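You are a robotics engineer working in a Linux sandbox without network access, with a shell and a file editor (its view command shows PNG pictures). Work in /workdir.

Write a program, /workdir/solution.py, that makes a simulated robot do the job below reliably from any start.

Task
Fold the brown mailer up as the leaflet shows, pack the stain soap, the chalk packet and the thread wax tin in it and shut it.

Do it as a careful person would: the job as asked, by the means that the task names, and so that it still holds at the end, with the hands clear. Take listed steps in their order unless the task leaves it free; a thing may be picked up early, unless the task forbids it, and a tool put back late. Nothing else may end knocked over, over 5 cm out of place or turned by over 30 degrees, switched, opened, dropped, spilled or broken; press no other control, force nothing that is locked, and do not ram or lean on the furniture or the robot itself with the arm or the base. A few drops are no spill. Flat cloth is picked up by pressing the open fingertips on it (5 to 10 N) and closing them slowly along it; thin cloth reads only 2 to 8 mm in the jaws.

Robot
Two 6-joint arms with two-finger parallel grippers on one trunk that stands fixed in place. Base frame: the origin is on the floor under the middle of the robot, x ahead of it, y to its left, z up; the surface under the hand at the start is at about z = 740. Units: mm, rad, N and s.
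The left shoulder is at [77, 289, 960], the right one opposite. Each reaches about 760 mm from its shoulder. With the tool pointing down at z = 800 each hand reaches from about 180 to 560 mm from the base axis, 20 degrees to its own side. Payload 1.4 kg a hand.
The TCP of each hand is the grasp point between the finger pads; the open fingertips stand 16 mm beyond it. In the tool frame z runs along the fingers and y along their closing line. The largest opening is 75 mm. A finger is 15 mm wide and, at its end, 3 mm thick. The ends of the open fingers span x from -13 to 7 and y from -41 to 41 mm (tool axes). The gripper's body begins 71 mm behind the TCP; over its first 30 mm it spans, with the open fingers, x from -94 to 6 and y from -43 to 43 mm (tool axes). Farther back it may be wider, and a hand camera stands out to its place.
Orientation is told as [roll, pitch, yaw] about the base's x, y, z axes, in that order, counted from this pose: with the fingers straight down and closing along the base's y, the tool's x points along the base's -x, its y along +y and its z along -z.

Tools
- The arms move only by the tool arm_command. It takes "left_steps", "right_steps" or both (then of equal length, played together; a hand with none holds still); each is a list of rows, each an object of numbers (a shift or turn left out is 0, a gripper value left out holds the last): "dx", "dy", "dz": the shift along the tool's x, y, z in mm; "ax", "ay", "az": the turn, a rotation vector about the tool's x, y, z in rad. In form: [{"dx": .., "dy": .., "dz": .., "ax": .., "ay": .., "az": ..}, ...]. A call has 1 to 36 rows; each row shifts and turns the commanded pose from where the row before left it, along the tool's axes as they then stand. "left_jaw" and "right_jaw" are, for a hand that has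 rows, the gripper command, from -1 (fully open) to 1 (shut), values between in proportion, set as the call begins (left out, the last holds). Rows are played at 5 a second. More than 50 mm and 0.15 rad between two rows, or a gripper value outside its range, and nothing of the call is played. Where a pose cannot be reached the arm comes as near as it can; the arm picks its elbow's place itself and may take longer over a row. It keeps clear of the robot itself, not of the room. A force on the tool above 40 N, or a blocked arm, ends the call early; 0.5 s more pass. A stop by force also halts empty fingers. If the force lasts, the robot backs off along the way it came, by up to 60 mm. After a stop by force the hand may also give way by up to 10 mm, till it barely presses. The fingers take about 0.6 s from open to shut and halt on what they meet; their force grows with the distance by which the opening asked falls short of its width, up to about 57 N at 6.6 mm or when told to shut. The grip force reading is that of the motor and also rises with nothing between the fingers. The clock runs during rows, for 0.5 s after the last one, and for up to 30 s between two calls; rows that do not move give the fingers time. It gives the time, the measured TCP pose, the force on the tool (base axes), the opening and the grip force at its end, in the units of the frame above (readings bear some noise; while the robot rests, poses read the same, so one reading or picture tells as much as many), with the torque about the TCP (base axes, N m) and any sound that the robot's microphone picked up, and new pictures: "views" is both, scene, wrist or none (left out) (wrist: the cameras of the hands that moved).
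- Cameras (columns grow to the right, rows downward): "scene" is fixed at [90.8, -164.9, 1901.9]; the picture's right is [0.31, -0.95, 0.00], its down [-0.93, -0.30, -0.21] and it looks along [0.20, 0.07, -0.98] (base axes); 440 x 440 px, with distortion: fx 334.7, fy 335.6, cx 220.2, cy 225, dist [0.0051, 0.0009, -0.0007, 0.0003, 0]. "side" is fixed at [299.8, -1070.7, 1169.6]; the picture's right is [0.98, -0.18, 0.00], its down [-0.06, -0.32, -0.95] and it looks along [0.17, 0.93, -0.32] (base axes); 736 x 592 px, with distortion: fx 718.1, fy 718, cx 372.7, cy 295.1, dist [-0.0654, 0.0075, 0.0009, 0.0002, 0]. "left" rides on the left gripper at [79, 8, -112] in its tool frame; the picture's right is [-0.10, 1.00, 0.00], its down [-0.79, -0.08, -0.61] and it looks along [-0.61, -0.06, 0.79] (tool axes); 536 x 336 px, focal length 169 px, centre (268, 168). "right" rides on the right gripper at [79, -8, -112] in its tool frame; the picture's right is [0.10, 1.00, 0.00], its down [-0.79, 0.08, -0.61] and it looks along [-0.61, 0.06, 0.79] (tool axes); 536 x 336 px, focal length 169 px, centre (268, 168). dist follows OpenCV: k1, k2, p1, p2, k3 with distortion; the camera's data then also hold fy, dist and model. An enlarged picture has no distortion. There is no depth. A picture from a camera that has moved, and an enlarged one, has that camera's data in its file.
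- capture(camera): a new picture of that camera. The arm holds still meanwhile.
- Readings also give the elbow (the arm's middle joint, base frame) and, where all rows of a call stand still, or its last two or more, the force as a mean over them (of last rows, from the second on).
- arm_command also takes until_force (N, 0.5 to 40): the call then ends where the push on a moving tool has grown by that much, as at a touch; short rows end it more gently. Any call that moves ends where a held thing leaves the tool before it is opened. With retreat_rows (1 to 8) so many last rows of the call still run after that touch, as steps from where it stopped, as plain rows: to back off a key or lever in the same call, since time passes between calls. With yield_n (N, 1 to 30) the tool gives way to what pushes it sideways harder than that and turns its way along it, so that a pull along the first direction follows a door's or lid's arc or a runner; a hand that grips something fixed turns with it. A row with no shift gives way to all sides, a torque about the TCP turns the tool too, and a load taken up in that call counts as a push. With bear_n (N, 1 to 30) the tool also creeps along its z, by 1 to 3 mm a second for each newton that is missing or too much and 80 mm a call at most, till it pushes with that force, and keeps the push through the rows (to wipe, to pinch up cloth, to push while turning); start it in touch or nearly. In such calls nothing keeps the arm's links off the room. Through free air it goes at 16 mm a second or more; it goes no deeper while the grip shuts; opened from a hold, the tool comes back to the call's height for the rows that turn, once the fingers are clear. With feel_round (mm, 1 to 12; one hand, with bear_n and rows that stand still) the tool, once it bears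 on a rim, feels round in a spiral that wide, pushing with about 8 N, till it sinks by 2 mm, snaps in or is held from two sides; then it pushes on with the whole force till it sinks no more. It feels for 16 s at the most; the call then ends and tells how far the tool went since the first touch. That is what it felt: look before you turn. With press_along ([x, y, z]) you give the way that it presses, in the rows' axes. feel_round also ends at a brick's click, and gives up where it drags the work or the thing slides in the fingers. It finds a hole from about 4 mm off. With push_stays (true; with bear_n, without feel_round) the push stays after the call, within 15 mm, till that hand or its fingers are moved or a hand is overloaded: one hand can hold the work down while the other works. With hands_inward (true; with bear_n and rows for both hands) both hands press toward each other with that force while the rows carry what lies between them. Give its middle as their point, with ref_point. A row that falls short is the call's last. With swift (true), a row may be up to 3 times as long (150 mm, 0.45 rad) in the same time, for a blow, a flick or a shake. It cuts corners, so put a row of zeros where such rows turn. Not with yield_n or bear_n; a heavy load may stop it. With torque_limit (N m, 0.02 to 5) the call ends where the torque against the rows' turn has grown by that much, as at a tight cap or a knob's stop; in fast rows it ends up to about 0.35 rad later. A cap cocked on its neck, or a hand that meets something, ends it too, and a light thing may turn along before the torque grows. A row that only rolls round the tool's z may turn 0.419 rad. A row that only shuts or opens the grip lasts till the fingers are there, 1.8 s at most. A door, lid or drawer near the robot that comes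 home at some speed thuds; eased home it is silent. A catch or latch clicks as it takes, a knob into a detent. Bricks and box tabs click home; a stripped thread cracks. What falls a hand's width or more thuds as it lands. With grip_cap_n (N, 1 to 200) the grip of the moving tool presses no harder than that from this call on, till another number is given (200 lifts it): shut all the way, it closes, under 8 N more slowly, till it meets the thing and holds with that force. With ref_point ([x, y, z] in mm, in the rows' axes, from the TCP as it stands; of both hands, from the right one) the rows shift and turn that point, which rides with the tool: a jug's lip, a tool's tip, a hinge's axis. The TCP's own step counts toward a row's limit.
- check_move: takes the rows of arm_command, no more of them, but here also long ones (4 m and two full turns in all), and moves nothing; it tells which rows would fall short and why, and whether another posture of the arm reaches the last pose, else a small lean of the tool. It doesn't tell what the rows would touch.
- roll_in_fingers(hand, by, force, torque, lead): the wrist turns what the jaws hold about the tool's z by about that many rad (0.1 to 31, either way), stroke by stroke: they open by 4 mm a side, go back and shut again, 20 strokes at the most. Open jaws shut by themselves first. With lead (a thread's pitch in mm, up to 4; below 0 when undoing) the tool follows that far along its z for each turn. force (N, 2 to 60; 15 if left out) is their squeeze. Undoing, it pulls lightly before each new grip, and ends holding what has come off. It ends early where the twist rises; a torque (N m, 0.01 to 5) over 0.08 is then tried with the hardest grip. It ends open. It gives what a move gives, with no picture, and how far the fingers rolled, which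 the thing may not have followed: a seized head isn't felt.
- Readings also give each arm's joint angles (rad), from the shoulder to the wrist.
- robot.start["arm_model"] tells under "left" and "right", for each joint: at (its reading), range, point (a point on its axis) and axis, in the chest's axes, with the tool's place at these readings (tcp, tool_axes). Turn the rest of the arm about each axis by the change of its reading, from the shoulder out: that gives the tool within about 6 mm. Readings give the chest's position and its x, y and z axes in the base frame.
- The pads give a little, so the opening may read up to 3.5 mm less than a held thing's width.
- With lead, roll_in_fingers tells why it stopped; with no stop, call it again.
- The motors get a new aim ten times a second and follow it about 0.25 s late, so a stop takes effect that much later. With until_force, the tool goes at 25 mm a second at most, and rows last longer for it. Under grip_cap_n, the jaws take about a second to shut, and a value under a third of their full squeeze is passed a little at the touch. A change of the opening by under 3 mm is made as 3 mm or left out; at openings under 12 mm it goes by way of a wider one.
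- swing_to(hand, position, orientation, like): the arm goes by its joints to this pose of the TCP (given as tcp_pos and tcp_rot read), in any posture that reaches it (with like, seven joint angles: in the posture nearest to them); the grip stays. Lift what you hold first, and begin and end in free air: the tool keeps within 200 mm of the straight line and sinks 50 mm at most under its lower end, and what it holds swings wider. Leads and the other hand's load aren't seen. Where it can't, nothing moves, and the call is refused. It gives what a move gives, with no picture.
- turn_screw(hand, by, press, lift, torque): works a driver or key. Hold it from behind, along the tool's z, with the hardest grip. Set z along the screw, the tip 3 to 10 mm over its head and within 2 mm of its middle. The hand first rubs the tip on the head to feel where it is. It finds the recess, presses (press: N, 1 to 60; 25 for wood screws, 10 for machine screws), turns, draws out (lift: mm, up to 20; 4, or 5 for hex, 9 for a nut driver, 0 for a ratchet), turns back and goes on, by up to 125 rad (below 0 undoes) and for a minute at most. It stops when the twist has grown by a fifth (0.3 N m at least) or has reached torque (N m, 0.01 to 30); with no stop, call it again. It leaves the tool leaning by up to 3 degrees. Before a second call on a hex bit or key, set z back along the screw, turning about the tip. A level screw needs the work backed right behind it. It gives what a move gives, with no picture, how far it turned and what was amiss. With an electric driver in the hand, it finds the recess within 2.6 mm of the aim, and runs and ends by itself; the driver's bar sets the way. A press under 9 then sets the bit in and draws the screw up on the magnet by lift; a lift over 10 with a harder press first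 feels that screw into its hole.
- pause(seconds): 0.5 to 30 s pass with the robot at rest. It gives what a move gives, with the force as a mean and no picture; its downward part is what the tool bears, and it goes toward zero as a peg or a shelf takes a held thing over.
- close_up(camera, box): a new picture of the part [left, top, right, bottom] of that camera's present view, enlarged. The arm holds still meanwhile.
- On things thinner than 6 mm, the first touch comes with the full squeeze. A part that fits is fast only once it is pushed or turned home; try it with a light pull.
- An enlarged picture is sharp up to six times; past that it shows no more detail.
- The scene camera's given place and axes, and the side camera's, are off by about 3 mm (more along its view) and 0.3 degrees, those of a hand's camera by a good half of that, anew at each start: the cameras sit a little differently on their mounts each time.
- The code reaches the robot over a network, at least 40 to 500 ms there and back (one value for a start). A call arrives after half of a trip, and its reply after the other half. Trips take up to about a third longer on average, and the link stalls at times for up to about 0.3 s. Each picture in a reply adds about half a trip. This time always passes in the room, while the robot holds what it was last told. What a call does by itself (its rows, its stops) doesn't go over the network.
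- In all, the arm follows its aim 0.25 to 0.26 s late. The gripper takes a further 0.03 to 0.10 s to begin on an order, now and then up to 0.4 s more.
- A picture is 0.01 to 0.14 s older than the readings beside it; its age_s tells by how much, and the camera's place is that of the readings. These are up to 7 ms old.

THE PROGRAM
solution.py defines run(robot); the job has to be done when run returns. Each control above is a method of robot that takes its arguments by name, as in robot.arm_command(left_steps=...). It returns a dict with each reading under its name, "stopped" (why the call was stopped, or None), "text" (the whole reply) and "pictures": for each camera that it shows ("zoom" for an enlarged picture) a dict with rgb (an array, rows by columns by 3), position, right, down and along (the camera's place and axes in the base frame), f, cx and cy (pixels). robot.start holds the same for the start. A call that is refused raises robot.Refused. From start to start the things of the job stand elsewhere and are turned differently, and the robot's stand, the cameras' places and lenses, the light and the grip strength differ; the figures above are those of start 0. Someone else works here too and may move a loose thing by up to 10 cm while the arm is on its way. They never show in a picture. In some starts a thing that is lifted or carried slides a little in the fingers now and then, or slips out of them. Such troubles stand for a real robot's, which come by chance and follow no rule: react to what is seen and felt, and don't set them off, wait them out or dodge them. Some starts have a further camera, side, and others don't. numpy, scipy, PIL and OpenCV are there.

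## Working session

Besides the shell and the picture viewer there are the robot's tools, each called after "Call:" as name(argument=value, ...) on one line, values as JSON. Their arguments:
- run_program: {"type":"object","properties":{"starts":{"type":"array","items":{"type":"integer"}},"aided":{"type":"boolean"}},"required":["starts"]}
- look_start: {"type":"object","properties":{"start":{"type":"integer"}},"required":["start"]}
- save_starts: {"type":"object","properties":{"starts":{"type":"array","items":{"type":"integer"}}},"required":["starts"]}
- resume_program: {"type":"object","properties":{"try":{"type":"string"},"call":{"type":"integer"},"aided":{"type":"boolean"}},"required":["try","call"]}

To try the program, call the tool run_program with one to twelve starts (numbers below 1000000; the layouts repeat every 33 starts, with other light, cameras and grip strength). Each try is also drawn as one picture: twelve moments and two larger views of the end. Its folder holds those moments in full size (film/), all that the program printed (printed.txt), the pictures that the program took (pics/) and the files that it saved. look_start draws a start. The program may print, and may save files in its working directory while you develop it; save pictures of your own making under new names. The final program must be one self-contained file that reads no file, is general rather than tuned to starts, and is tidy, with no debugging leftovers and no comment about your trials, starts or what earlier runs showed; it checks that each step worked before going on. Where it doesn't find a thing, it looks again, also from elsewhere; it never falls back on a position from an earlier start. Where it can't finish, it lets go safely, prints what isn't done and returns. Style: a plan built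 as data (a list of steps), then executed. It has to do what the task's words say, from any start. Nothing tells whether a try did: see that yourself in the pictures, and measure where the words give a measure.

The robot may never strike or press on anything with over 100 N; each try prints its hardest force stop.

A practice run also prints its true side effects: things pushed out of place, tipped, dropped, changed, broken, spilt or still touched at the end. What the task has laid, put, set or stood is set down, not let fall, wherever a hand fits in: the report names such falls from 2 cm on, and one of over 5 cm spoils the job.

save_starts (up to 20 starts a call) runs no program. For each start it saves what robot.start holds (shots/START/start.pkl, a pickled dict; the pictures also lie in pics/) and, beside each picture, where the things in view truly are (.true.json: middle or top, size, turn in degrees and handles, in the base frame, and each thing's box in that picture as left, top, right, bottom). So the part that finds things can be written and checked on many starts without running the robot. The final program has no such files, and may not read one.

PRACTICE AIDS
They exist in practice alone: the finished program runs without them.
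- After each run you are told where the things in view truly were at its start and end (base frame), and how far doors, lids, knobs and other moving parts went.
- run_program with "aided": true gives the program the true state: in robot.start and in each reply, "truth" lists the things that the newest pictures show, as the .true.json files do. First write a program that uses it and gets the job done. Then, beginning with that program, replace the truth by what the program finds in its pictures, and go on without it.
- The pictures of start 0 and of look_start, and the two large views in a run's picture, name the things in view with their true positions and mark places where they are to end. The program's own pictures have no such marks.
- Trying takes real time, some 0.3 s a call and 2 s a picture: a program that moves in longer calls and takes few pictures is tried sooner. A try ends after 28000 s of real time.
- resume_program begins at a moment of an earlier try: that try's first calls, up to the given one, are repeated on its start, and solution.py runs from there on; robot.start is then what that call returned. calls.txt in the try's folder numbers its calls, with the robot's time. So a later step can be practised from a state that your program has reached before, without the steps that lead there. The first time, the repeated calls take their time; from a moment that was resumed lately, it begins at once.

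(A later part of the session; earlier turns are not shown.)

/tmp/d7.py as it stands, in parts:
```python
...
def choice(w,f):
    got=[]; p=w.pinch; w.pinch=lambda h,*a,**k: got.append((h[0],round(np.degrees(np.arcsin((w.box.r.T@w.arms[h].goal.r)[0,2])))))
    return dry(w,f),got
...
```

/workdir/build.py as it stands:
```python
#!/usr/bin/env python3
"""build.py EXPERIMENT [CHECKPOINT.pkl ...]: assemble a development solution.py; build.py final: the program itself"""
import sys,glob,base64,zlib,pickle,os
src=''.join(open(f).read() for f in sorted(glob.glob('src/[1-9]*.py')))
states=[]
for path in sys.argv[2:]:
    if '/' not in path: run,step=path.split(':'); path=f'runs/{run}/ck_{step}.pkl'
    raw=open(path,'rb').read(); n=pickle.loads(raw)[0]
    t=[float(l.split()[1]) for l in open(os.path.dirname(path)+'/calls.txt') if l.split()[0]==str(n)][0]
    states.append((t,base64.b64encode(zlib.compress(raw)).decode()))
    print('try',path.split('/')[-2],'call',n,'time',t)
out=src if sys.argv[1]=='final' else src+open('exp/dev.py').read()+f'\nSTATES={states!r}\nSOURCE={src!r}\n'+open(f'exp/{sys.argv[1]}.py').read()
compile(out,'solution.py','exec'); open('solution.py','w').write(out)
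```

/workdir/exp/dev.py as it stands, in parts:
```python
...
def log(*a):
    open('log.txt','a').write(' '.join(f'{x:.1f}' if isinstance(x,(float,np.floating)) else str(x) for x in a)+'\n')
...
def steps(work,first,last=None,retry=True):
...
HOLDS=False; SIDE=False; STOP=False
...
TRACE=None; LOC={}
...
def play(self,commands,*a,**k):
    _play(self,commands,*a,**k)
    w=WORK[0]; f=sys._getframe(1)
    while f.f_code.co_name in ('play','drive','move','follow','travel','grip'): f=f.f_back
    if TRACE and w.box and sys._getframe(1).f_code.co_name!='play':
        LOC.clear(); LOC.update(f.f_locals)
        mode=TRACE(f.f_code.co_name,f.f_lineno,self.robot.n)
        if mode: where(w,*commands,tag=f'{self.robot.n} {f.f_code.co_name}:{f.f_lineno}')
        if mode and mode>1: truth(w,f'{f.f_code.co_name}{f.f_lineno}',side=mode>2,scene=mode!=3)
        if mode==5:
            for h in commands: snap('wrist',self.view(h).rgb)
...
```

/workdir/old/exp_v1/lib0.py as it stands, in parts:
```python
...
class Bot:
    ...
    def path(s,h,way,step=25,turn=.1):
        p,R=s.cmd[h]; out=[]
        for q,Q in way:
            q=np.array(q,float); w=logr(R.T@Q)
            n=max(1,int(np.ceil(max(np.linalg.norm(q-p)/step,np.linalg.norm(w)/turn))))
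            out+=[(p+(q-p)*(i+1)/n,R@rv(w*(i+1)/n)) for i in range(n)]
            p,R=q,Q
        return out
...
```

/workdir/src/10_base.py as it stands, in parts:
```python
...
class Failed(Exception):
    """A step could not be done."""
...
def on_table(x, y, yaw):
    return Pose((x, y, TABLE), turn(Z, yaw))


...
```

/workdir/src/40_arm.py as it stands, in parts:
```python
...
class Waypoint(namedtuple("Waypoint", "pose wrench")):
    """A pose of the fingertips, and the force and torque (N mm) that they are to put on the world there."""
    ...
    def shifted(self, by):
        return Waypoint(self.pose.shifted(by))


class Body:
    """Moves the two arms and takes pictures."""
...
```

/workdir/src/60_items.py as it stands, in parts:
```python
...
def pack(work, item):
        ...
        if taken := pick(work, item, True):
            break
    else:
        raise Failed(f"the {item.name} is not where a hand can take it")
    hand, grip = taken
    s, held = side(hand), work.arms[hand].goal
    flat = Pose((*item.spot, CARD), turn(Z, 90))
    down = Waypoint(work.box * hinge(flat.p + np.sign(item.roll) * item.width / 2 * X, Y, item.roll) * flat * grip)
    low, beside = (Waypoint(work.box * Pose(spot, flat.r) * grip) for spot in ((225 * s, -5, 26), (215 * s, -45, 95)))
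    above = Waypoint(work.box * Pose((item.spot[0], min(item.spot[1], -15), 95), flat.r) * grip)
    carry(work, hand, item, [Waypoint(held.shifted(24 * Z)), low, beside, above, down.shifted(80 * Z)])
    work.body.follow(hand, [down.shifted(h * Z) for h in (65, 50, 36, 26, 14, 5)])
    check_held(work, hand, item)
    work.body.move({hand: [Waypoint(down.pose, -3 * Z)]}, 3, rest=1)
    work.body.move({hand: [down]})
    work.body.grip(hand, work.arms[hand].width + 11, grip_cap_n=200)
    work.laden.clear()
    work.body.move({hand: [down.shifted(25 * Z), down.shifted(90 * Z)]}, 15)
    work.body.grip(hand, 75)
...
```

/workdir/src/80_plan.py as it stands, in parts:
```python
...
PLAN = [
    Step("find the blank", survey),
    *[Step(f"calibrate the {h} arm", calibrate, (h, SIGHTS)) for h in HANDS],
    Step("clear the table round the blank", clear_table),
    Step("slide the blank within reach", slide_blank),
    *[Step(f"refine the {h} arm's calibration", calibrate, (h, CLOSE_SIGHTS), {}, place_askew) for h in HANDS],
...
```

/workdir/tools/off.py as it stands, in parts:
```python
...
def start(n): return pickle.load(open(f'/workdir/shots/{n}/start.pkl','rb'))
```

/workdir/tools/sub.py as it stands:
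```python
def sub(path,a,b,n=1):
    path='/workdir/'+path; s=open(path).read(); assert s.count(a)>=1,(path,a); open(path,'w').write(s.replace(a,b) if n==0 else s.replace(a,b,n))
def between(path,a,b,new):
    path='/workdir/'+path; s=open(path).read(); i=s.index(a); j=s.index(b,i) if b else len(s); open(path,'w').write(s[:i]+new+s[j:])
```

```bash
cd /workdir && python3 - <<'EOF'
import sys; sys.path.insert(0,'tools')
from sub import *
sub('src/60_items.py','((225 * s, -5, 26), (215 * s, -45, 95))','((225 * s, -5, 32), (215 * s, -45, 95))')
sub('src/60_items.py','[Waypoint(held.shifted(24 * Z)), low, beside','[Waypoint(held.shifted(28 * Z)), low, beside')
EOF
cat > exp/t2.py <<'EOF'
PLAYS=dict(crease_back=10,crease_front=9,fold_front=17,fold_back=13,fold_ears=42,roll_side=50,pack=20,fold_wing=28,shut_lid=40)
ARMED=[None]; _play2=Body.play
def play2(self,commands,*a,**k):
    _play2(self,commands,*a,**k)
    if ARMED[0] is not None:
        ARMED[0]-=1
        if ARMED[0]<=0: ARMED[0]=None; raise Failed('INJECTED')
Body.play=play2
def spoil(i,kind,value):
    step=PLAN[i]; done=[]
    def action(work,*a):
        if not done:
            done.append(1); log('INJECT',kind,value,'in',TAG[0])
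            if kind=='abort': ARMED[0]=value
            else: work.box=on_table(*(work.box.p[:2]+value[:2]),work.box.yaw+value[2])
        try: step.action(work,*a)
        finally: ARMED[0]=None
    action.__name__=step.action.__name__
    PLAN[i]=step._replace(action=action)
def experiment(work,nxt):
    global TRACE,HOLDS
    seed=int(abs(work.body.robot.start['left_tcp_pos'][0])*10+abs(work.body.robot.start['right_tcp_pos'][1])*10)
    rng=np.random.default_rng(seed)
    ids=[i for i,s in enumerate(PLAN[:-1]) if s.action.__name__ in PLAYS]
    if not nxt:
        for i in [*rng.choice(ids,3,replace=False),len(PLAN)-1]:
            n=PLAYS[PLAN[i].action.__name__]; spoil(i,'abort',int(rng.integers(n//4,n)))
    steps(work,nxt)
EOF
sed -i "s/while f.f_code.co_name in ('play','drive','move','follow','travel','grip'): f=f.f_back/while f.f_code.co_name in ('play','play2','drive','move','follow','travel','grip'): f=f.f_back/" exp/dev.py
python3 build.py t2
```

```text
(no output)
```

Call:
run_program(starts=[66,68,69,70,71,72,73,74,75,77,78,79], aided=true)

```text
start 66: the program ran to its end; ended at 1454 s after 804 calls; force stops 0; side effects: none; picture: runs/124_start66/film.png
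truly, at the start (base frame, mm): brown mailer middle [279.0, -58.0, 741.0], turned -91.0 degrees; stain soap middle [239.0, 310.0, 749.0], turned 39.0 degrees; brown mailer inside top [283.0, -59.0, 743.0], turned -91.0 degrees; chalk packet middle [567.0, 89.0, 748.0], turned -180.0 degrees; thread wax tin middle [414.0, -346.0, 748.0], turned 39.0 degrees; brown mailer right back ear middle [371.0, -188.0, 741.0], turned to 0.0 degrees (shut 90.0, open 0.0); brown mailer left outer wall middle [283.0, 80.0, 741.0], turned to 0.0 degrees (shut 90.0, open 0.0); brown mailer left wall top middle [284.0, 117.0, 741.0], turned to 0.0 degrees (shut 90.0, open 0.0); brown mailer left back ear middle [377.0, 67.0, 741.0], turned to 0.0 degrees (shut 90.0, open 0.0); brown mailer left inner wall middle [285.0, 155.0, 741.0], turned to 0.0 degrees (shut 90.0, open 0.0); brown mailer right outer wall middle [276.0, -196.0, 741.0], turned to 0.0 degrees (shut 90.0, open 0.0); brown mailer right wall top middle [275.0, -234.0, 741.0], turned to 0.0 degrees (shut 90.0, open 0.0); brown mailer back wall middle [375.0, -61.0, 741.0], turned to -0.0 degrees (shut 90.0, open 0.0); brown mailer right lid wing middle [467.0, -181.0, 741.0], turned to 0.0 degrees (shut 90.0, open 0.0); brown mailer right inner wall middle [274.0, -271.0, 741.0], turned to 0.0 degrees (shut 90.0, open 0.0); brown mailer left front ear middle [188.0, 71.0, 741.0], turned to -0.0 degrees (shut 90.0, open 0.0)
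truly, at the end (base frame, mm): brown mailer middle [379.0, 1.0, 741.0], turned -87.0 degrees; stain soap middle [379.0, 59.0, 752.0], turned 2.0 degrees; brown mailer inside top [383.0, 1.0, 743.0], turned -87.0 degrees; chalk packet middle [361.0, -1.0, 751.0], turned -177.0 degrees; thread wax tin middle [412.0, -52.0, 751.0], turned 49.0 degrees; brown mailer right wall top middle [385.0, -99.0, 811.0], turned to 89.3 degrees (shut 90.0, open 0.0); brown mailer left wall top middle [374.0, 101.0, 810.0], turned to 90.9 degrees (shut 90.0, open 0.0); brown mailer right front ear middle [351.0, -101.0, 775.0], turned to 89.5 degrees (shut 90.0, open 0.0); brown mailer left front ear middle [340.0, 99.0, 775.0], turned to 89.8 degrees (shut 90.0, open 0.0); brown mailer right outer wall middle [385.0, -103.0, 776.0], turned to 89.6 degrees (shut 90.0, open 0.0); brown mailer right lid wing middle [385.0, -91.0, 782.0], turned to 90.1 degrees (shut 90.0, open 0.0); brown mailer left outer wall middle [374.0, 104.0, 776.0], turned to 89.6 degrees (shut 90.0, open 0.0); brown mailer left lid wing middle [375.0, 93.0, 782.0], turned to 89.9 degrees (shut 90.0, open 0.0); brown mailer right inner wall middle [385.0, -96.0, 777.0], turned to 90.1 degrees (shut 90.0, open 0.0); brown mailer left inner wall middle [374.0, 97.0, 776.0], turned to 88.5 degrees (shut 90.0, open 0.0); brown mailer left back ear middle [407.0, 102.0, 774.0], turned to 89.9 degrees (shut 90.0, open 0.0)
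truly, parts that move: brown mailer right back ear turns from 90 (shut) to 0 (open) degrees: 0 at the start, -23.5 to 150.2 on the way, 89.6 at the end; brown mailer left outer wall turns from 90 (shut) to 0 (open) degrees: 0 at the start, -0.1 to 90.4 on the way, 89.6 at the end; brown mailer left wall top turns from 90 (shut) to 0 (open) degrees: 0 at the start, 0 to 98.5 on the way, 90.9 at the end; brown mailer left back ear turns from 90 (shut) to 0 (open) degrees: 0 at the start, -23.5 to 158.6 on the way, 89.9 at the end; brown mailer left inner wall turns from 90 (shut) to 0 (open) degrees: 0 at the start, -0.2 to 109.5 on the way, 88.5 at the end; brown mailer right outer wall turns from 90 (shut) to 0 (open) degrees: 0 at the start, -1.2 to 90.5 on the way, 89.6 at the end; brown mailer right wall top turns from 90 (shut) to 0 (open) degrees: 0 at the start, -0.5 to 96.4 on the way, 89.3 at the end; brown mailer back wall turns from 90 (shut) to 0 (open) degrees: -0 at the start, -0.1 to 146.1 on the way, 91.1 at the end
Trouble at 'crease the back wall': INJECTED.
Trouble at 'crease the front wall': INJECTED.
Trouble at 'fold the back wall up': INJECTED.
Trouble at 'fold the right ears in': the right front ear stands at 0 degrees.
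Trouble at 'fold the tuck and shut the lid': INJECTED.

start 68: the program ran to its end; ended at 1241 s after 728 calls; force stops 0; side effects: none; picture: runs/124_start68/film.png
truly, at the start (base frame, mm): brown mailer middle [409.0, -183.0, 741.0], turned 52.0 degrees; stain soap middle [437.0, 227.0, 749.0], turned 172.0 degrees; brown mailer inside top [406.0, -180.0, 743.0], turned 52.0 degrees; chalk packet middle [579.0, 302.0, 748.0], turned 102.0 degrees; thread wax tin middle [587.0, -401.0, 748.0], turned -72.0 degrees; brown mailer left outer wall middle [324.0, -292.0, 741.0], turned to 0.0 degrees (shut 90.0, open 0.0); brown mailer back wall middle [333.0, -124.0, 741.0], turned to -0.0 degrees (shut 90.0, open 0.0); brown mailer front wall middle [485.0, -241.0, 741.0], turned to 0.0 degrees (shut 90.0, open 0.0); brown mailer left back ear middle [256.0, -226.0, 741.0], turned to 0.0 degrees (shut 90.0, open 0.0); brown mailer left front ear middle [406.0, -342.0, 741.0], turned to -0.0 degrees (shut 90.0, open 0.0); brown mailer left wall top middle [301.0, -322.0, 741.0], turned to 0.0 degrees (shut 90.0, open 0.0); brown mailer right lid wing middle [330.0, 27.0, 741.0], turned to 0.0 degrees (shut 90.0, open 0.0); brown mailer tuck flap middle [186.0, -11.0, 741.0], turned to -0.0 degrees (shut 90.0, open 0.0); brown mailer left inner wall middle [279.0, -352.0, 741.0], turned to 0.0 degrees (shut 90.0, open 0.0); brown mailer lid middle [258.0, -66.0, 741.0], turned to -0.0 degrees (shut 90.0, open 0.0); brown mailer right outer wall middle [493.0, -74.0, 741.0], turned to 0.0 degrees (shut 90.0, open 0.0)
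truly, at the end (base frame, mm): brown mailer middle [379.0, 8.0, 741.0], turned -92.0 degrees; stain soap middle [378.0, 68.0, 752.0], turned 174.0 degrees; brown mailer inside top [383.0, 8.0, 743.0], turned -92.0 degrees; chalk packet middle [357.0, 9.0, 751.0], turned 88.0 degrees; thread wax tin middle [395.0, -46.0, 751.0], turned -63.0 degrees; brown mailer left wall top middle [382.0, 108.0, 811.0], turned to 89.5 degrees (shut 90.0, open 0.0); brown mailer right wall top middle [376.0, -92.0, 811.0], turned to 88.9 degrees (shut 90.0, open 0.0); brown mailer left front ear middle [348.0, 109.0, 775.0], turned to 89.7 degrees (shut 90.0, open 0.0); brown mailer left outer wall middle [382.0, 111.0, 776.0], turned to 89.6 degrees (shut 90.0, open 0.0); brown mailer left lid wing middle [383.0, 100.0, 782.0], turned to 89.5 degrees (shut 90.0, open 0.0); brown mailer right front ear middle [341.0, -91.0, 775.0], turned to 89.5 degrees (shut 90.0, open 0.0); brown mailer left inner wall middle [382.0, 104.0, 777.0], turned to 89.9 degrees (shut 90.0, open 0.0); brown mailer right outer wall middle [376.0, -95.0, 776.0], turned to 89.6 degrees (shut 90.0, open 0.0); brown mailer right lid wing middle [377.0, -84.0, 782.0], turned to 89.7 degrees (shut 90.0, open 0.0); brown mailer right inner wall middle [376.0, -88.0, 777.0], turned to 90.5 degrees (shut 90.0, open 0.0); brown mailer left back ear middle [415.0, 107.0, 774.0], turned to 89.6 degrees (shut 90.0, open 0.0)
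truly, parts that move: brown mailer left outer wall turns from 90 (shut) to 0 (open) degrees: 0 at the start, -0.1 to 90.4 on the way, 89.6 at the end; brown mailer back wall turns from 90 (shut) to 0 (open) degrees: -0 at the start, -0.1 to 145.4 on the way, 90.7 at the end; brown mailer front wall turns from 90 (shut) to 0 (open) degrees: 0 at the start, 0 to 143 on the way, 89.4 at the end; brown mailer left back ear turns from 90 (shut) to 0 (open) degrees: 0 at the start, -21.6 to 154.4 on the way, 89.6 at the end; brown mailer left front ear turns from 90 (shut) to 0 (open) degrees: -0 at the start, -17.9 to 156.2 on the way, 89.7 at the end; brown mailer left wall top turns from 90 (shut) to 0 (open) degrees: 0 at the start, -0.2 to 98.1 on the way, 89.5 at the end; brown mailer right lid wing turns from 90 (shut) to 0 (open) degrees: 0 at the start, 0 to 168.8 on the way, 89.7 at the end; brown mailer tuck flap turns from 90 (shut) to 0 (open) degrees: -0 at the start, -0 to 126 on the way, 88.2 at the end
Trouble at 'fold the back wall up': INJECTED.
Trouble at 'pack the chalk packet': INJECTED.
Trouble at 'fold the left wing': INJECTED.
Trouble at 'fold the tuck and shut the lid': INJECTED.

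start 69: the program ran to its end; ended at 1273 s after 598 calls; force stops 0; side effects: none; picture: runs/124_start69/film.png
truly, at the start (base frame, mm): brown mailer middle [394.0, -89.0, 741.0], turned -73.0 degrees; stain soap middle [460.0, 206.0, 749.0], turned 148.0 degrees; brown mailer inside top [398.0, -87.0, 743.0], turned -73.0 degrees; chalk packet middle [447.0, 302.0, 748.0], turned -146.0 degrees; thread wax tin middle [330.0, -350.0, 748.0], turned 95.0 degrees; brown mailer front wall middle [302.0, -116.0, 741.0], turned to 0.0 degrees (shut 90.0, open 0.0); brown mailer left front ear middle [267.0, 7.0, 741.0], turned to -0.0 degrees (shut 90.0, open 0.0); brown mailer left inner wall middle [333.0, 116.0, 741.0], turned to 0.0 degrees (shut 90.0, open 0.0); brown mailer left wall top middle [343.0, 80.0, 741.0], turned to 0.0 degrees (shut 90.0, open 0.0); brown mailer left outer wall middle [354.0, 44.0, 741.0], turned to 0.0 degrees (shut 90.0, open 0.0); brown mailer right front ear middle [340.0, -238.0, 741.0], turned to -0.0 degrees (shut 90.0, open 0.0); brown mailer right outer wall middle [433.0, -221.0, 741.0], turned to 0.0 degrees (shut 90.0, open 0.0); brown mailer back wall middle [486.0, -61.0, 741.0], turned to -0.0 degrees (shut 90.0, open 0.0); brown mailer left back ear middle [448.0, 61.0, 741.0], turned to 0.0 degrees (shut 90.0, open 0.0); brown mailer right wall top middle [444.0, -257.0, 741.0], turned to 0.0 degrees (shut 90.0, open 0.0); brown mailer right back ear middle [521.0, -184.0, 741.0], turned to 0.0 degrees (shut 90.0, open 0.0)
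truly, at the end (base frame, mm): brown mailer middle [414.0, 14.0, 741.0], turned -84.0 degrees; stain soap middle [516.0, 384.0, 749.0], turned -171.0 degrees; brown mailer inside top [418.0, 15.0, 743.0], turned -84.0 degrees; chalk packet middle [395.0, 401.0, 748.0], turned -164.0 degrees; thread wax tin middle [330.0, -350.0, 748.0], turned 95.0 degrees; brown mailer right inner wall middle [427.0, -104.0, 826.0], turned to 59.8 degrees (shut 90.0, open 0.0); brown mailer right front ear middle [387.0, -86.0, 777.0], turned to 96.2 degrees (shut 90.0, open 0.0); brown mailer right wall top middle [430.0, -130.0, 801.0], turned to 25.8 degrees (shut 90.0, open 0.0); brown mailer right outer wall middle [427.0, -109.0, 769.0], turned to 53.7 degrees (shut 90.0, open 0.0); brown mailer left front ear middle [366.0, 109.0, 777.0], turned to 91.4 degrees (shut 90.0, open 0.0); brown mailer front wall middle [349.0, 7.0, 776.0], turned to 84.5 degrees (shut 90.0, open 0.0); brown mailer right back ear middle [475.0, -82.0, 783.0], turned to 83.7 degrees (shut 90.0, open 0.0); brown mailer left back ear middle [452.0, 120.0, 783.0], turned to 88.2 degrees (shut 90.0, open 0.0); brown mailer left outer wall middle [398.0, 152.0, 742.0], turned to 0.6 degrees (shut 90.0, open 0.0); brown mailer right lid wing middle [541.0, -90.0, 859.0], turned to -0.6 degrees (shut 90.0, open 0.0); brown mailer left wall top middle [394.0, 189.0, 742.0], turned to 0.6 degrees (shut 90.0, open 0.0)
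truly, parts that move: brown mailer front wall turns from 90 (shut) to 0 (open) degrees: 0 at the start, 0 to 141.2 on the way, 84.5 at the end; brown mailer left front ear turns from 90 (shut) to 0 (open) degrees: -0 at the start, -12.9 to 155.7 on the way, 91.4 at the end; brown mailer left inner wall turns from 90 (shut) to 0 (open) degrees: 0 at the start, -0.1 to 0 on the way, -0.1 at the end; brown mailer left wall top turns from 90 (shut) to 0 (open) degrees: 0 at the start, 0 to 1.2 on the way, 0.6 at the end; brown mailer left outer wall turns from 90 (shut) to 0 (open) degrees: 0 at the start, -0.1 to 2.1 on the way, 0.6 at the end; brown mailer right front ear turns from 90 (shut) to 0 (open) degrees: -0 at the start, -12.9 to 161.8 on the way, 96.2 at the end; brown mailer right outer wall turns from 90 (shut) to 0 (open) degrees: 0 at the start, -1 to 94.2 on the way, 53.7 at the end; brown mailer back wall turns from 90 (shut) to 0 (open) degrees: -0 at the start, -0.1 to 135 on the way, 65.7 at the end
Trouble at 'crease the back wall': INJECTED.
Trouble at 'fold the back wall up': INJECTED.
Trouble at 'roll the right side wall in': the right side flap has jammed between the fingers.
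Trouble at 'roll the right side wall in': the right side flap has jammed between the fingers.
Trouble at 'roll the right side wall in': the right side flap has jammed between the fingers.
Trouble at 'roll the right side wall in': the right side flap has jammed between the fingers.
Trouble at 'roll the right side wall in': the right side flap has jammed between the fingers.
Trouble at 'roll the right side wall in': the right side flap has jammed between the fingers.

start 70: the program ran to its end; ended at 1412 s after 751 calls; force stops 0; side effects: none; picture: runs/124_start70/film.png
truly, at the start (base frame, mm): brown mailer middle [373.0, -85.0, 741.0], turned 43.0 degrees; stain soap middle [427.0, 324.0, 749.0], turned 34.0 degrees; brown mailer inside top [370.0, -82.0, 743.0], turned 43.0 degrees; chalk packet middle [478.0, 156.0, 748.0], turned -163.0 degrees; thread wax tin middle [558.0, -440.0, 748.0], turned 34.0 degrees; brown mailer right lid wing middle [328.0, 135.0, 741.0], turned to 0.0 degrees (shut 90.0, open 0.0); brown mailer right back ear middle [401.0, 71.0, 741.0], turned to 0.0 degrees (shut 90.0, open 0.0); brown mailer lid middle [242.0, 54.0, 741.0], turned to -0.0 degrees (shut 90.0, open 0.0); brown mailer back wall middle [307.0, -15.0, 741.0], turned to -0.0 degrees (shut 90.0, open 0.0); brown mailer tuck flap middle [180.0, 120.0, 741.0], turned to -0.0 degrees (shut 90.0, open 0.0); brown mailer left outer wall middle [272.0, -180.0, 741.0], turned to 0.0 degrees (shut 90.0, open 0.0); brown mailer right outer wall middle [473.0, 9.0, 741.0], turned to 0.0 degrees (shut 90.0, open 0.0); brown mailer left wall top middle [244.0, -206.0, 741.0], turned to 0.0 degrees (shut 90.0, open 0.0); brown mailer left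 back ear middle [215.0, -104.0, 741.0], turned to 0.0 degrees (shut 90.0, open 0.0); brown mailer right wall top middle [501.0, 35.0, 741.0], turned to 0.0 degrees (shut 90.0, open 0.0); brown mailer left front ear middle [345.0, -241.0, 741.0], turned to -0.0 degrees (shut 90.0, open 0.0)
truly, at the end (base frame, mm): brown mailer middle [394.0, -1.0, 741.0], turned -92.0 degrees; stain soap middle [401.0, 55.0, 752.0], turned -4.0 degrees; brown mailer inside top [398.0, -1.0, 743.0], turned -92.0 degrees; chalk packet middle [379.0, 0.0, 751.0], turned 177.0 degrees; thread wax tin middle [421.0, -55.0, 751.0], turned 45.0 degrees; brown mailer left wall top middle [398.0, 100.0, 811.0], turned to 89.3 degrees (shut 90.0, open 0.0); brown mailer right wall top middle [390.0, -101.0, 811.0], turned to 89.4 degrees (shut 90.0, open 0.0); brown mailer left front ear middle [364.0, 101.0, 775.0], turned to 89.5 degrees (shut 90.0, open 0.0); brown mailer left outer wall middle [398.0, 103.0, 776.0], turned to 89.6 degrees (shut 90.0, open 0.0); brown mailer left lid wing middle [399.0, 91.0, 782.0], turned to 90.7 degrees (shut 90.0, open 0.0); brown mailer left inner wall middle [398.0, 96.0, 777.0], turned to 90.1 degrees (shut 90.0, open 0.0); brown mailer right front ear middle [356.0, -99.0, 775.0], turned to 89.5 degrees (shut 90.0, open 0.0); brown mailer right outer wall middle [390.0, -104.0, 776.0], turned to 89.6 degrees (shut 90.0, open 0.0); brown mailer right lid wing middle [392.0, -93.0, 782.0], turned to 90.0 degrees (shut 90.0, open 0.0); brown mailer right inner wall middle [391.0, -97.0, 777.0], turned to 90.0 degrees (shut 90.0, open 0.0); brown mailer left back ear middle [431.0, 98.0, 774.0], turned to 89.6 degrees (shut 90.0, open 0.0)
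truly, parts that move: brown mailer right lid wing turns from 90 (shut) to 0 (open) degrees: 0 at the start, -1 to 168.3 on the way, 90 at the end; brown mailer right back ear turns from 90 (shut) to 0 (open) degrees: 0 at the start, -21.6 to 153.4 on the way, 89.6 at the end; brown mailer lid turns from 90 (shut) to 0 (open) degrees: -0 at the start, -11.5 to 91.4 on the way, 91.3 at the end; brown mailer back wall turns from 90 (shut) to 0 (open) degrees: -0 at the start, -0.1 to 145.4 on the way, 90.8 at the end; brown mailer tuck flap turns from 90 (shut) to 0 (open) degrees: -0 at the start, -0 to 119.7 on the way, 88.3 at the end; brown mailer left outer wall turns from 90 (shut) to 0 (open) degrees: 0 at the start, -0.1 to 90.4 on the way, 89.6 at the end; brown mailer right outer wall turns from 90 (shut) to 0 (open) degrees: 0 at the start, -0.1 to 90.5 on the way, 89.6 at the end; brown mailer left wall top turns from 90 (shut) to 0 (open) degrees: 0 at the start, -0.1 to 99.3 on the way, 89.3 at the end
Trouble at 'crease the front wall': INJECTED.
Trouble at 'fold the front wall up': INJECTED.
Trouble at 'roll the right side wall in': INJECTED.
Trouble at 'fold the tuck and shut the lid': INJECTED.

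start 71: the program ran to its end; ended at 1712 s after 815 calls; force stops 0; side effects: none; picture: runs/124_start71/film.png
truly, at the start (base frame, mm): brown mailer middle [363.0, 83.0, 741.0], turned -95.0 degrees; stain soap middle [247.0, 310.0, 749.0], turned 161.0 degrees; brown mailer inside top [367.0, 83.0, 743.0], turned -95.0 degrees; chalk packet middle [417.0, 389.0, 748.0], turned -141.0 degrees; thread wax tin middle [329.0, -319.0, 748.0], turned -90.0 degrees; brown mailer right front ear middle [257.0, -35.0, 741.0], turned to -0.0 degrees (shut 90.0, open 0.0); brown mailer left front ear middle [280.0, 219.0, 741.0], turned to -0.0 degrees (shut 90.0, open 0.0); brown mailer left wall top middle [379.0, 258.0, 741.0], turned to 0.0 degrees (shut 90.0, open 0.0); brown mailer left outer wall middle [375.0, 221.0, 741.0], turned to 0.0 degrees (shut 90.0, open 0.0); brown mailer right outer wall middle [350.0, -54.0, 741.0], turned to 0.0 degrees (shut 90.0, open 0.0); brown mailer right wall top middle [346.0, -92.0, 741.0], turned to 0.0 degrees (shut 90.0, open 0.0); brown mailer left inner wall middle [382.0, 295.0, 741.0], turned to 0.0 degrees (shut 90.0, open 0.0); brown mailer right inner wall middle [343.0, -129.0, 741.0], turned to 0.0 degrees (shut 90.0, open 0.0); brown mailer front wall middle [267.0, 92.0, 741.0], turned to 0.0 degrees (shut 90.0, open 0.0); brown mailer left back ear middle [469.0, 201.0, 741.0], turned to 0.0 degrees (shut 90.0, open 0.0); brown mailer right back ear middle [445.0, -53.0, 741.0], turned to 0.0 degrees (shut 90.0, open 0.0)
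truly, at the end (base frame, mm): brown mailer middle [377.0, 12.0, 741.0], turned -92.0 degrees; stain soap middle [385.0, 69.0, 752.0], turned 176.0 degrees; brown mailer inside top [381.0, 12.0, 743.0], turned -92.0 degrees; chalk packet middle [355.0, 13.0, 751.0], turned 173.0 degrees; thread wax tin middle [407.0, -45.0, 751.0], turned -88.0 degrees; brown mailer left wall top middle [381.0, 112.0, 810.0], turned to 90.5 degrees (shut 90.0, open 0.0); brown mailer right wall top middle [373.0, -88.0, 811.0], turned to 89.5 degrees (shut 90.0, open 0.0); brown mailer left front ear middle [347.0, 113.0, 775.0], turned to 89.6 degrees (shut 90.0, open 0.0); brown mailer right front ear middle [339.0, -87.0, 775.0], turned to 89.5 degrees (shut 90.0, open 0.0); brown mailer left outer wall middle [381.0, 115.0, 776.0], turned to 89.6 degrees (shut 90.0, open 0.0); brown mailer left lid wing middle [382.0, 103.0, 782.0], turned to 91.3 degrees (shut 90.0, open 0.0); brown mailer left inner wall middle [381.0, 108.0, 776.0], turned to 88.9 degrees (shut 90.0, open 0.0); brown mailer right outer wall middle [373.0, -92.0, 776.0], turned to 89.6 degrees (shut 90.0, open 0.0); brown mailer right lid wing middle [375.0, -80.0, 782.0], turned to 91.2 degrees (shut 90.0, open 0.0); brown mailer right inner wall middle [373.0, -84.0, 777.0], turned to 89.9 degrees (shut 90.0, open 0.0); brown mailer left back ear middle [415.0, 110.0, 774.0], turned to 89.6 degrees (shut 90.0, open 0.0)
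truly, parts that move: brown mailer right front ear turns from 90 (shut) to 0 (open) degrees: -0 at the start, -0 to 150.5 on the way, 89.5 at the end; brown mailer left front ear turns from 90 (shut) to 0 (open) degrees: -0 at the start, -0 to 153.3 on the way, 89.6 at the end; brown mailer left wall top turns from 90 (shut) to 0 (open) degrees: 0 at the start, 0 to 98.4 on the way, 90.5 at the end; brown mailer left outer wall turns from 90 (shut) to 0 (open) degrees: 0 at the start, -0.1 to 90.4 on the way, 89.6 at the end; brown mailer right outer wall turns from 90 (shut) to 0 (open) degrees: 0 at the start, -0.1 to 90.6 on the way, 89.6 at the end; brown mailer right wall top turns from 90 (shut) to 0 (open) degrees: 0 at the start, -0.4 to 93.6 on the way, 89.5 at the end; brown mailer left inner wall turns from 90 (shut) to 0 (open) degrees: 0 at the start, -0.2 to 110 on the way, 88.9 at the end; brown mailer right inner wall turns from 90 (shut) to 0 (open) degrees: 0 at the start, 0 to 110.7 on the way, 89.9 at the end
Trouble at 'clear the table round the blank': the chalk packet is not between the fingers.
Trouble at 'fold the front wall up': INJECTED.
Trouble at 'roll the right side wall in': the front wall is not between the fingers.
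Trouble at 'roll the left side wall in': INJECTED.
Trouble at 'pack the thread wax tin': INJECTED.
Trouble at 'fold the tuck and shut the lid': INJECTED.

start 72: the program ran to its end; ended at 1329 s after 730 calls; force stops 0; side effects: none; picture: runs/124_start72/film.png
truly, at the start (base frame, mm): brown mailer middle [452.0, -28.0, 741.0], turned -61.0 degrees; stain soap middle [403.0, 330.0, 749.0], turned 48.0 degrees; brown mailer inside top [455.0, -26.0, 743.0], turned -61.0 degrees; chalk packet middle [503.0, 390.0, 748.0], turned 120.0 degrees; thread wax tin middle [458.0, -347.0, 748.0], turned -39.0 degrees; brown mailer left inner wall middle [348.0, 158.0, 741.0], turned to 0.0 degrees (shut 90.0, open 0.0); brown mailer front wall middle [368.0, -75.0, 741.0], turned to 0.0 degrees (shut 90.0, open 0.0); brown mailer left wall top middle [366.0, 125.0, 741.0], turned to 0.0 degrees (shut 90.0, open 0.0); brown mailer left outer wall middle [384.0, 92.0, 741.0], turned to 0.0 degrees (shut 90.0, open 0.0); brown mailer right front ear middle [432.0, -186.0, 741.0], turned to -0.0 degrees (shut 90.0, open 0.0); brown mailer left front ear middle [307.0, 37.0, 741.0], turned to -0.0 degrees (shut 90.0, open 0.0); brown mailer left back ear middle [472.0, 129.0, 741.0], turned to 0.0 degrees (shut 90.0, open 0.0); brown mailer right outer wall middle [519.0, -149.0, 741.0], turned to 0.0 degrees (shut 90.0, open 0.0); brown mailer left lid wing middle [561.0, 168.0, 741.0], turned to 0.0 degrees (shut 90.0, open 0.0); brown mailer right wall top middle [538.0, -182.0, 741.0], turned to 0.0 degrees (shut 90.0, open 0.0); brown mailer right inner wall middle [556.0, -214.0, 741.0], turned to 0.0 degrees (shut 90.0, open 0.0)
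truly, at the end (base frame, mm): brown mailer middle [395.0, -4.0, 741.0], turned -91.0 degrees; stain soap middle [399.0, 55.0, 752.0], turned -3.0 degrees; brown mailer inside top [399.0, -4.0, 743.0], turned -91.0 degrees; chalk packet middle [379.0, -5.0, 751.0], turned 90.0 degrees; thread wax tin middle [395.0, -57.0, 760.0], turned -33.0 degrees; brown mailer right wall top middle [394.0, -105.0, 811.0], turned to 90.3 degrees (shut 90.0, open 0.0); brown mailer left wall top middle [396.0, 96.0, 811.0], turned to 89.9 degrees (shut 90.0, open 0.0); brown mailer right front ear middle [360.0, -104.0, 775.0], turned to 89.5 degrees (shut 90.0, open 0.0); brown mailer left front ear middle [362.0, 96.0, 775.0], turned to 89.7 degrees (shut 90.0, open 0.0); brown mailer right outer wall middle [394.0, -108.0, 776.0], turned to 89.6 degrees (shut 90.0, open 0.0); brown mailer right lid wing middle [395.0, -97.0, 782.0], turned to 89.6 degrees (shut 90.0, open 0.0); brown mailer right inner wall middle [394.0, -101.0, 776.0], turned to 89.1 degrees (shut 90.0, open 0.0); brown mailer left outer wall middle [396.0, 99.0, 776.0], turned to 89.6 degrees (shut 90.0, open 0.0); brown mailer left lid wing middle [397.0, 87.0, 782.0], turned to 90.3 degrees (shut 90.0, open 0.0); brown mailer left inner wall middle [396.0, 92.0, 777.0], turned to 89.5 degrees (shut 90.0, open 0.0); brown mailer right back ear middle [428.0, -105.0, 774.0], turned to 89.6 degrees (shut 90.0, open 0.0)
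truly, parts that move: brown mailer left inner wall turns from 90 (shut) to 0 (open) degrees: 0 at the start, -0.1 to 109.7 on the way, 89.5 at the end; brown mailer front wall turns from 90 (shut) to 0 (open) degrees: 0 at the start, -0.6 to 139.1 on the way, 89.4 at the end; brown mailer left wall top turns from 90 (shut) to 0 (open) degrees: 0 at the start, 0 to 98.5 on the way, 89.9 at the end; brown mailer left outer wall turns from 90 (shut) to 0 (open) degrees: 0 at the start, -0.2 to 90.4 on the way, 89.6 at the end; brown mailer right front ear turns from 90 (shut) to 0 (open) degrees: -0 at the start, -8.5 to 151.6 on the way, 89.5 at the end; brown mailer left front ear turns from 90 (shut) to 0 (open) degrees: -0 at the start, -8.5 to 154 on the way, 89.7 at the end; brown mailer left back ear turns from 90 (shut) to 0 (open) degrees: 0 at the start, -20.2 to 159 on the way, 90 at the end; brown mailer right outer wall turns from 90 (shut) to 0 (open) degrees: 0 at the start, -0.1 to 90.5 on the way, 89.6 at the end
Trouble at 'fold the left ears in': INJECTED.
Trouble at 'pack the chalk packet': INJECTED.
Trouble at 'pack the thread wax tin': INJECTED.
Trouble at 'fold the tuck and shut the lid': INJECTED.

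start 73: the program ran to its end; ended at 1442 s after 741 calls; force stops 0; side effects: none; picture: runs/124_start73/film.png
truly, at the start (base frame, mm): brown mailer middle [486.0, 77.0, 741.0], turned -136.0 degrees; stain soap middle [474.0, 332.0, 749.0], turned 1.0 degrees; brown mailer inside top [489.0, 74.0, 743.0], turned -136.0 degrees; chalk packet middle [742.0, 310.0, 748.0], turned 130.0 degrees; thread wax tin middle [441.0, -304.0, 748.0], turned -101.0 degrees; brown mailer right inner wall middle [332.0, -71.0, 741.0], turned to 0.0 degrees (shut 90.0, open 0.0); brown mailer right wall top middle [359.0, -45.0, 741.0], turned to 0.0 degrees (shut 90.0, open 0.0); brown mailer right front ear middle [329.0, 57.0, 741.0], turned to -0.0 degrees (shut 90.0, open 0.0); brown mailer right outer wall middle [387.0, -19.0, 741.0], turned to 0.0 degrees (shut 90.0, open 0.0); brown mailer right back ear middle [460.0, -80.0, 741.0], turned to 0.0 degrees (shut 90.0, open 0.0); brown mailer front wall middle [420.0, 146.0, 741.0], turned to 0.0 degrees (shut 90.0, open 0.0); brown mailer right lid wing middle [533.0, -143.0, 741.0], turned to 0.0 degrees (shut 90.0, open 0.0); brown mailer back wall middle [553.0, 7.0, 741.0], turned to -0.0 degrees (shut 90.0, open 0.0); brown mailer lid middle [618.0, -61.0, 741.0], turned to -0.0 degrees (shut 90.0, open 0.0); brown mailer left front ear middle [513.0, 233.0, 741.0], turned to -0.0 degrees (shut 90.0, open 0.0); brown mailer left outer wall middle [586.0, 172.0, 741.0], turned to 0.0 degrees (shut 90.0, open 0.0)
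truly, at the end (base frame, mm): brown mailer middle [386.0, 12.0, 741.0], turned -91.0 degrees; stain soap middle [388.0, 71.0, 752.0], turned 0.0 degrees; brown mailer inside top [390.0, 12.0, 743.0], turned -91.0 degrees; chalk packet middle [366.0, 11.0, 751.0], turned 179.0 degrees; thread wax tin middle [418.0, -41.0, 751.0], turned -99.0 degrees; brown mailer left wall top middle [387.0, 112.0, 811.0], turned to 89.1 degrees (shut 90.0, open 0.0); brown mailer right wall top middle [384.0, -88.0, 811.0], turned to 89.7 degrees (shut 90.0, open 0.0); brown mailer left front ear middle [353.0, 113.0, 775.0], turned to 89.5 degrees (shut 90.0, open 0.0); brown mailer right front ear middle [350.0, -88.0, 775.0], turned to 89.5 degrees (shut 90.0, open 0.0); brown mailer left outer wall middle [387.0, 116.0, 776.0], turned to 89.6 degrees (shut 90.0, open 0.0); brown mailer left lid wing middle [388.0, 104.0, 782.0], turned to 90.7 degrees (shut 90.0, open 0.0); brown mailer right outer wall middle [384.0, -91.0, 776.0], turned to 89.6 degrees (shut 90.0, open 0.0); brown mailer left inner wall middle [387.0, 108.0, 777.0], turned to 90.3 degrees (shut 90.0, open 0.0); brown mailer right lid wing middle [386.0, -79.0, 782.0], turned to 92.5 degrees (shut 90.0, open 0.0); brown mailer right inner wall middle [384.0, -84.0, 777.0], turned to 89.7 degrees (shut 90.0, open 0.0); brown mailer left back ear middle [420.0, 112.0, 774.0], turned to 89.6 degrees (shut 90.0, open 0.0)
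truly, parts that move: brown mailer right inner wall turns from 90 (shut) to 0 (open) degrees: 0 at the start, -0.1 to 111.7 on the way, 89.7 at the end; brown mailer right wall top turns from 90 (shut) to 0 (open) degrees: 0 at the start, -0.4 to 99 on the way, 89.7 at the end; brown mailer right front ear turns from 90 (shut) to 0 (open) degrees: -0 at the start, -9 to 153.1 on the way, 89.5 at the end; brown mailer right outer wall turns from 90 (shut) to 0 (open) degrees: 0 at the start, -0.1 to 90.4 on the way, 89.6 at the end; brown mailer right back ear turns from 90 (shut) to 0 (open) degrees: 0 at the start, -24.7 to 152.3 on the way, 89.6 at the end; brown mailer front wall turns from 90 (shut) to 0 (open) degrees: 0 at the start, -2.5 to 139.3 on the way, 89.4 at the end; brown mailer right lid wing turns from 90 (shut) to 0 (open) degrees: 0 at the start, 0 to 168.4 on the way, 92.5 at the end; brown mailer back wall turns from 90 (shut) to 0 (open) degrees: -0 at the start, -0.1 to 146.6 on the way, 90.9 at the end
Trouble at 'clear the table round the blank': the chalk packet is not between the fingers.
Trouble at 'roll the left side wall in': INJECTED.
Trouble at 'pack the stain soap': INJECTED.
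Trouble at 'fold the right wing': INJECTED.
Trouble at 'fold the tuck and shut the lid': INJECTED.

start 74: the program ran to its end; ended at 1252 s after 741 calls; force stops 1, the hardest at 40 N; side effects: none; picture: runs/124_start74/film.png
truly, at the start (base frame, mm): brown mailer middle [464.0, 85.0, 741.0], turned -173.0 degrees; stain soap middle [312.0, 346.0, 749.0], turned 93.0 degrees; brown mailer inside top [464.0, 82.0, 743.0], turned -173.0 degrees; chalk packet middle [407.0, 336.0, 748.0], turned 89.0 degrees; thread wax tin middle [413.0, -359.0, 748.0], turned 96.0 degrees; brown mailer right lid wing middle [369.0, -118.0, 741.0], turned to 0.0 degrees (shut 90.0, open 0.0); brown mailer right back ear middle [348.0, -24.0, 741.0], turned to 0.0 degrees (shut 90.0, open 0.0); brown mailer right wall top middle [289.0, 65.0, 741.0], turned to 0.0 degrees (shut 90.0, open 0.0); brown mailer right outer wall middle [327.0, 69.0, 741.0], turned to 0.0 degrees (shut 90.0, open 0.0); brown mailer right inner wall middle [252.0, 60.0, 741.0], turned to 0.0 degrees (shut 90.0, open 0.0); brown mailer lid middle [486.0, -104.0, 741.0], turned to -0.0 degrees (shut 90.0, open 0.0); brown mailer back wall middle [475.0, -10.0, 741.0], turned to -0.0 degrees (shut 90.0, open 0.0); brown mailer tuck flap middle [497.0, -194.0, 741.0], turned to -0.0 degrees (shut 90.0, open 0.0); brown mailer right front ear middle [326.0, 165.0, 741.0], turned to -0.0 degrees (shut 90.0, open 0.0); brown mailer left lid wing middle [603.0, -90.0, 741.0], turned to 0.0 degrees (shut 90.0, open 0.0); brown mailer front wall middle [453.0, 181.0, 741.0], turned to 0.0 degrees (shut 90.0, open 0.0)
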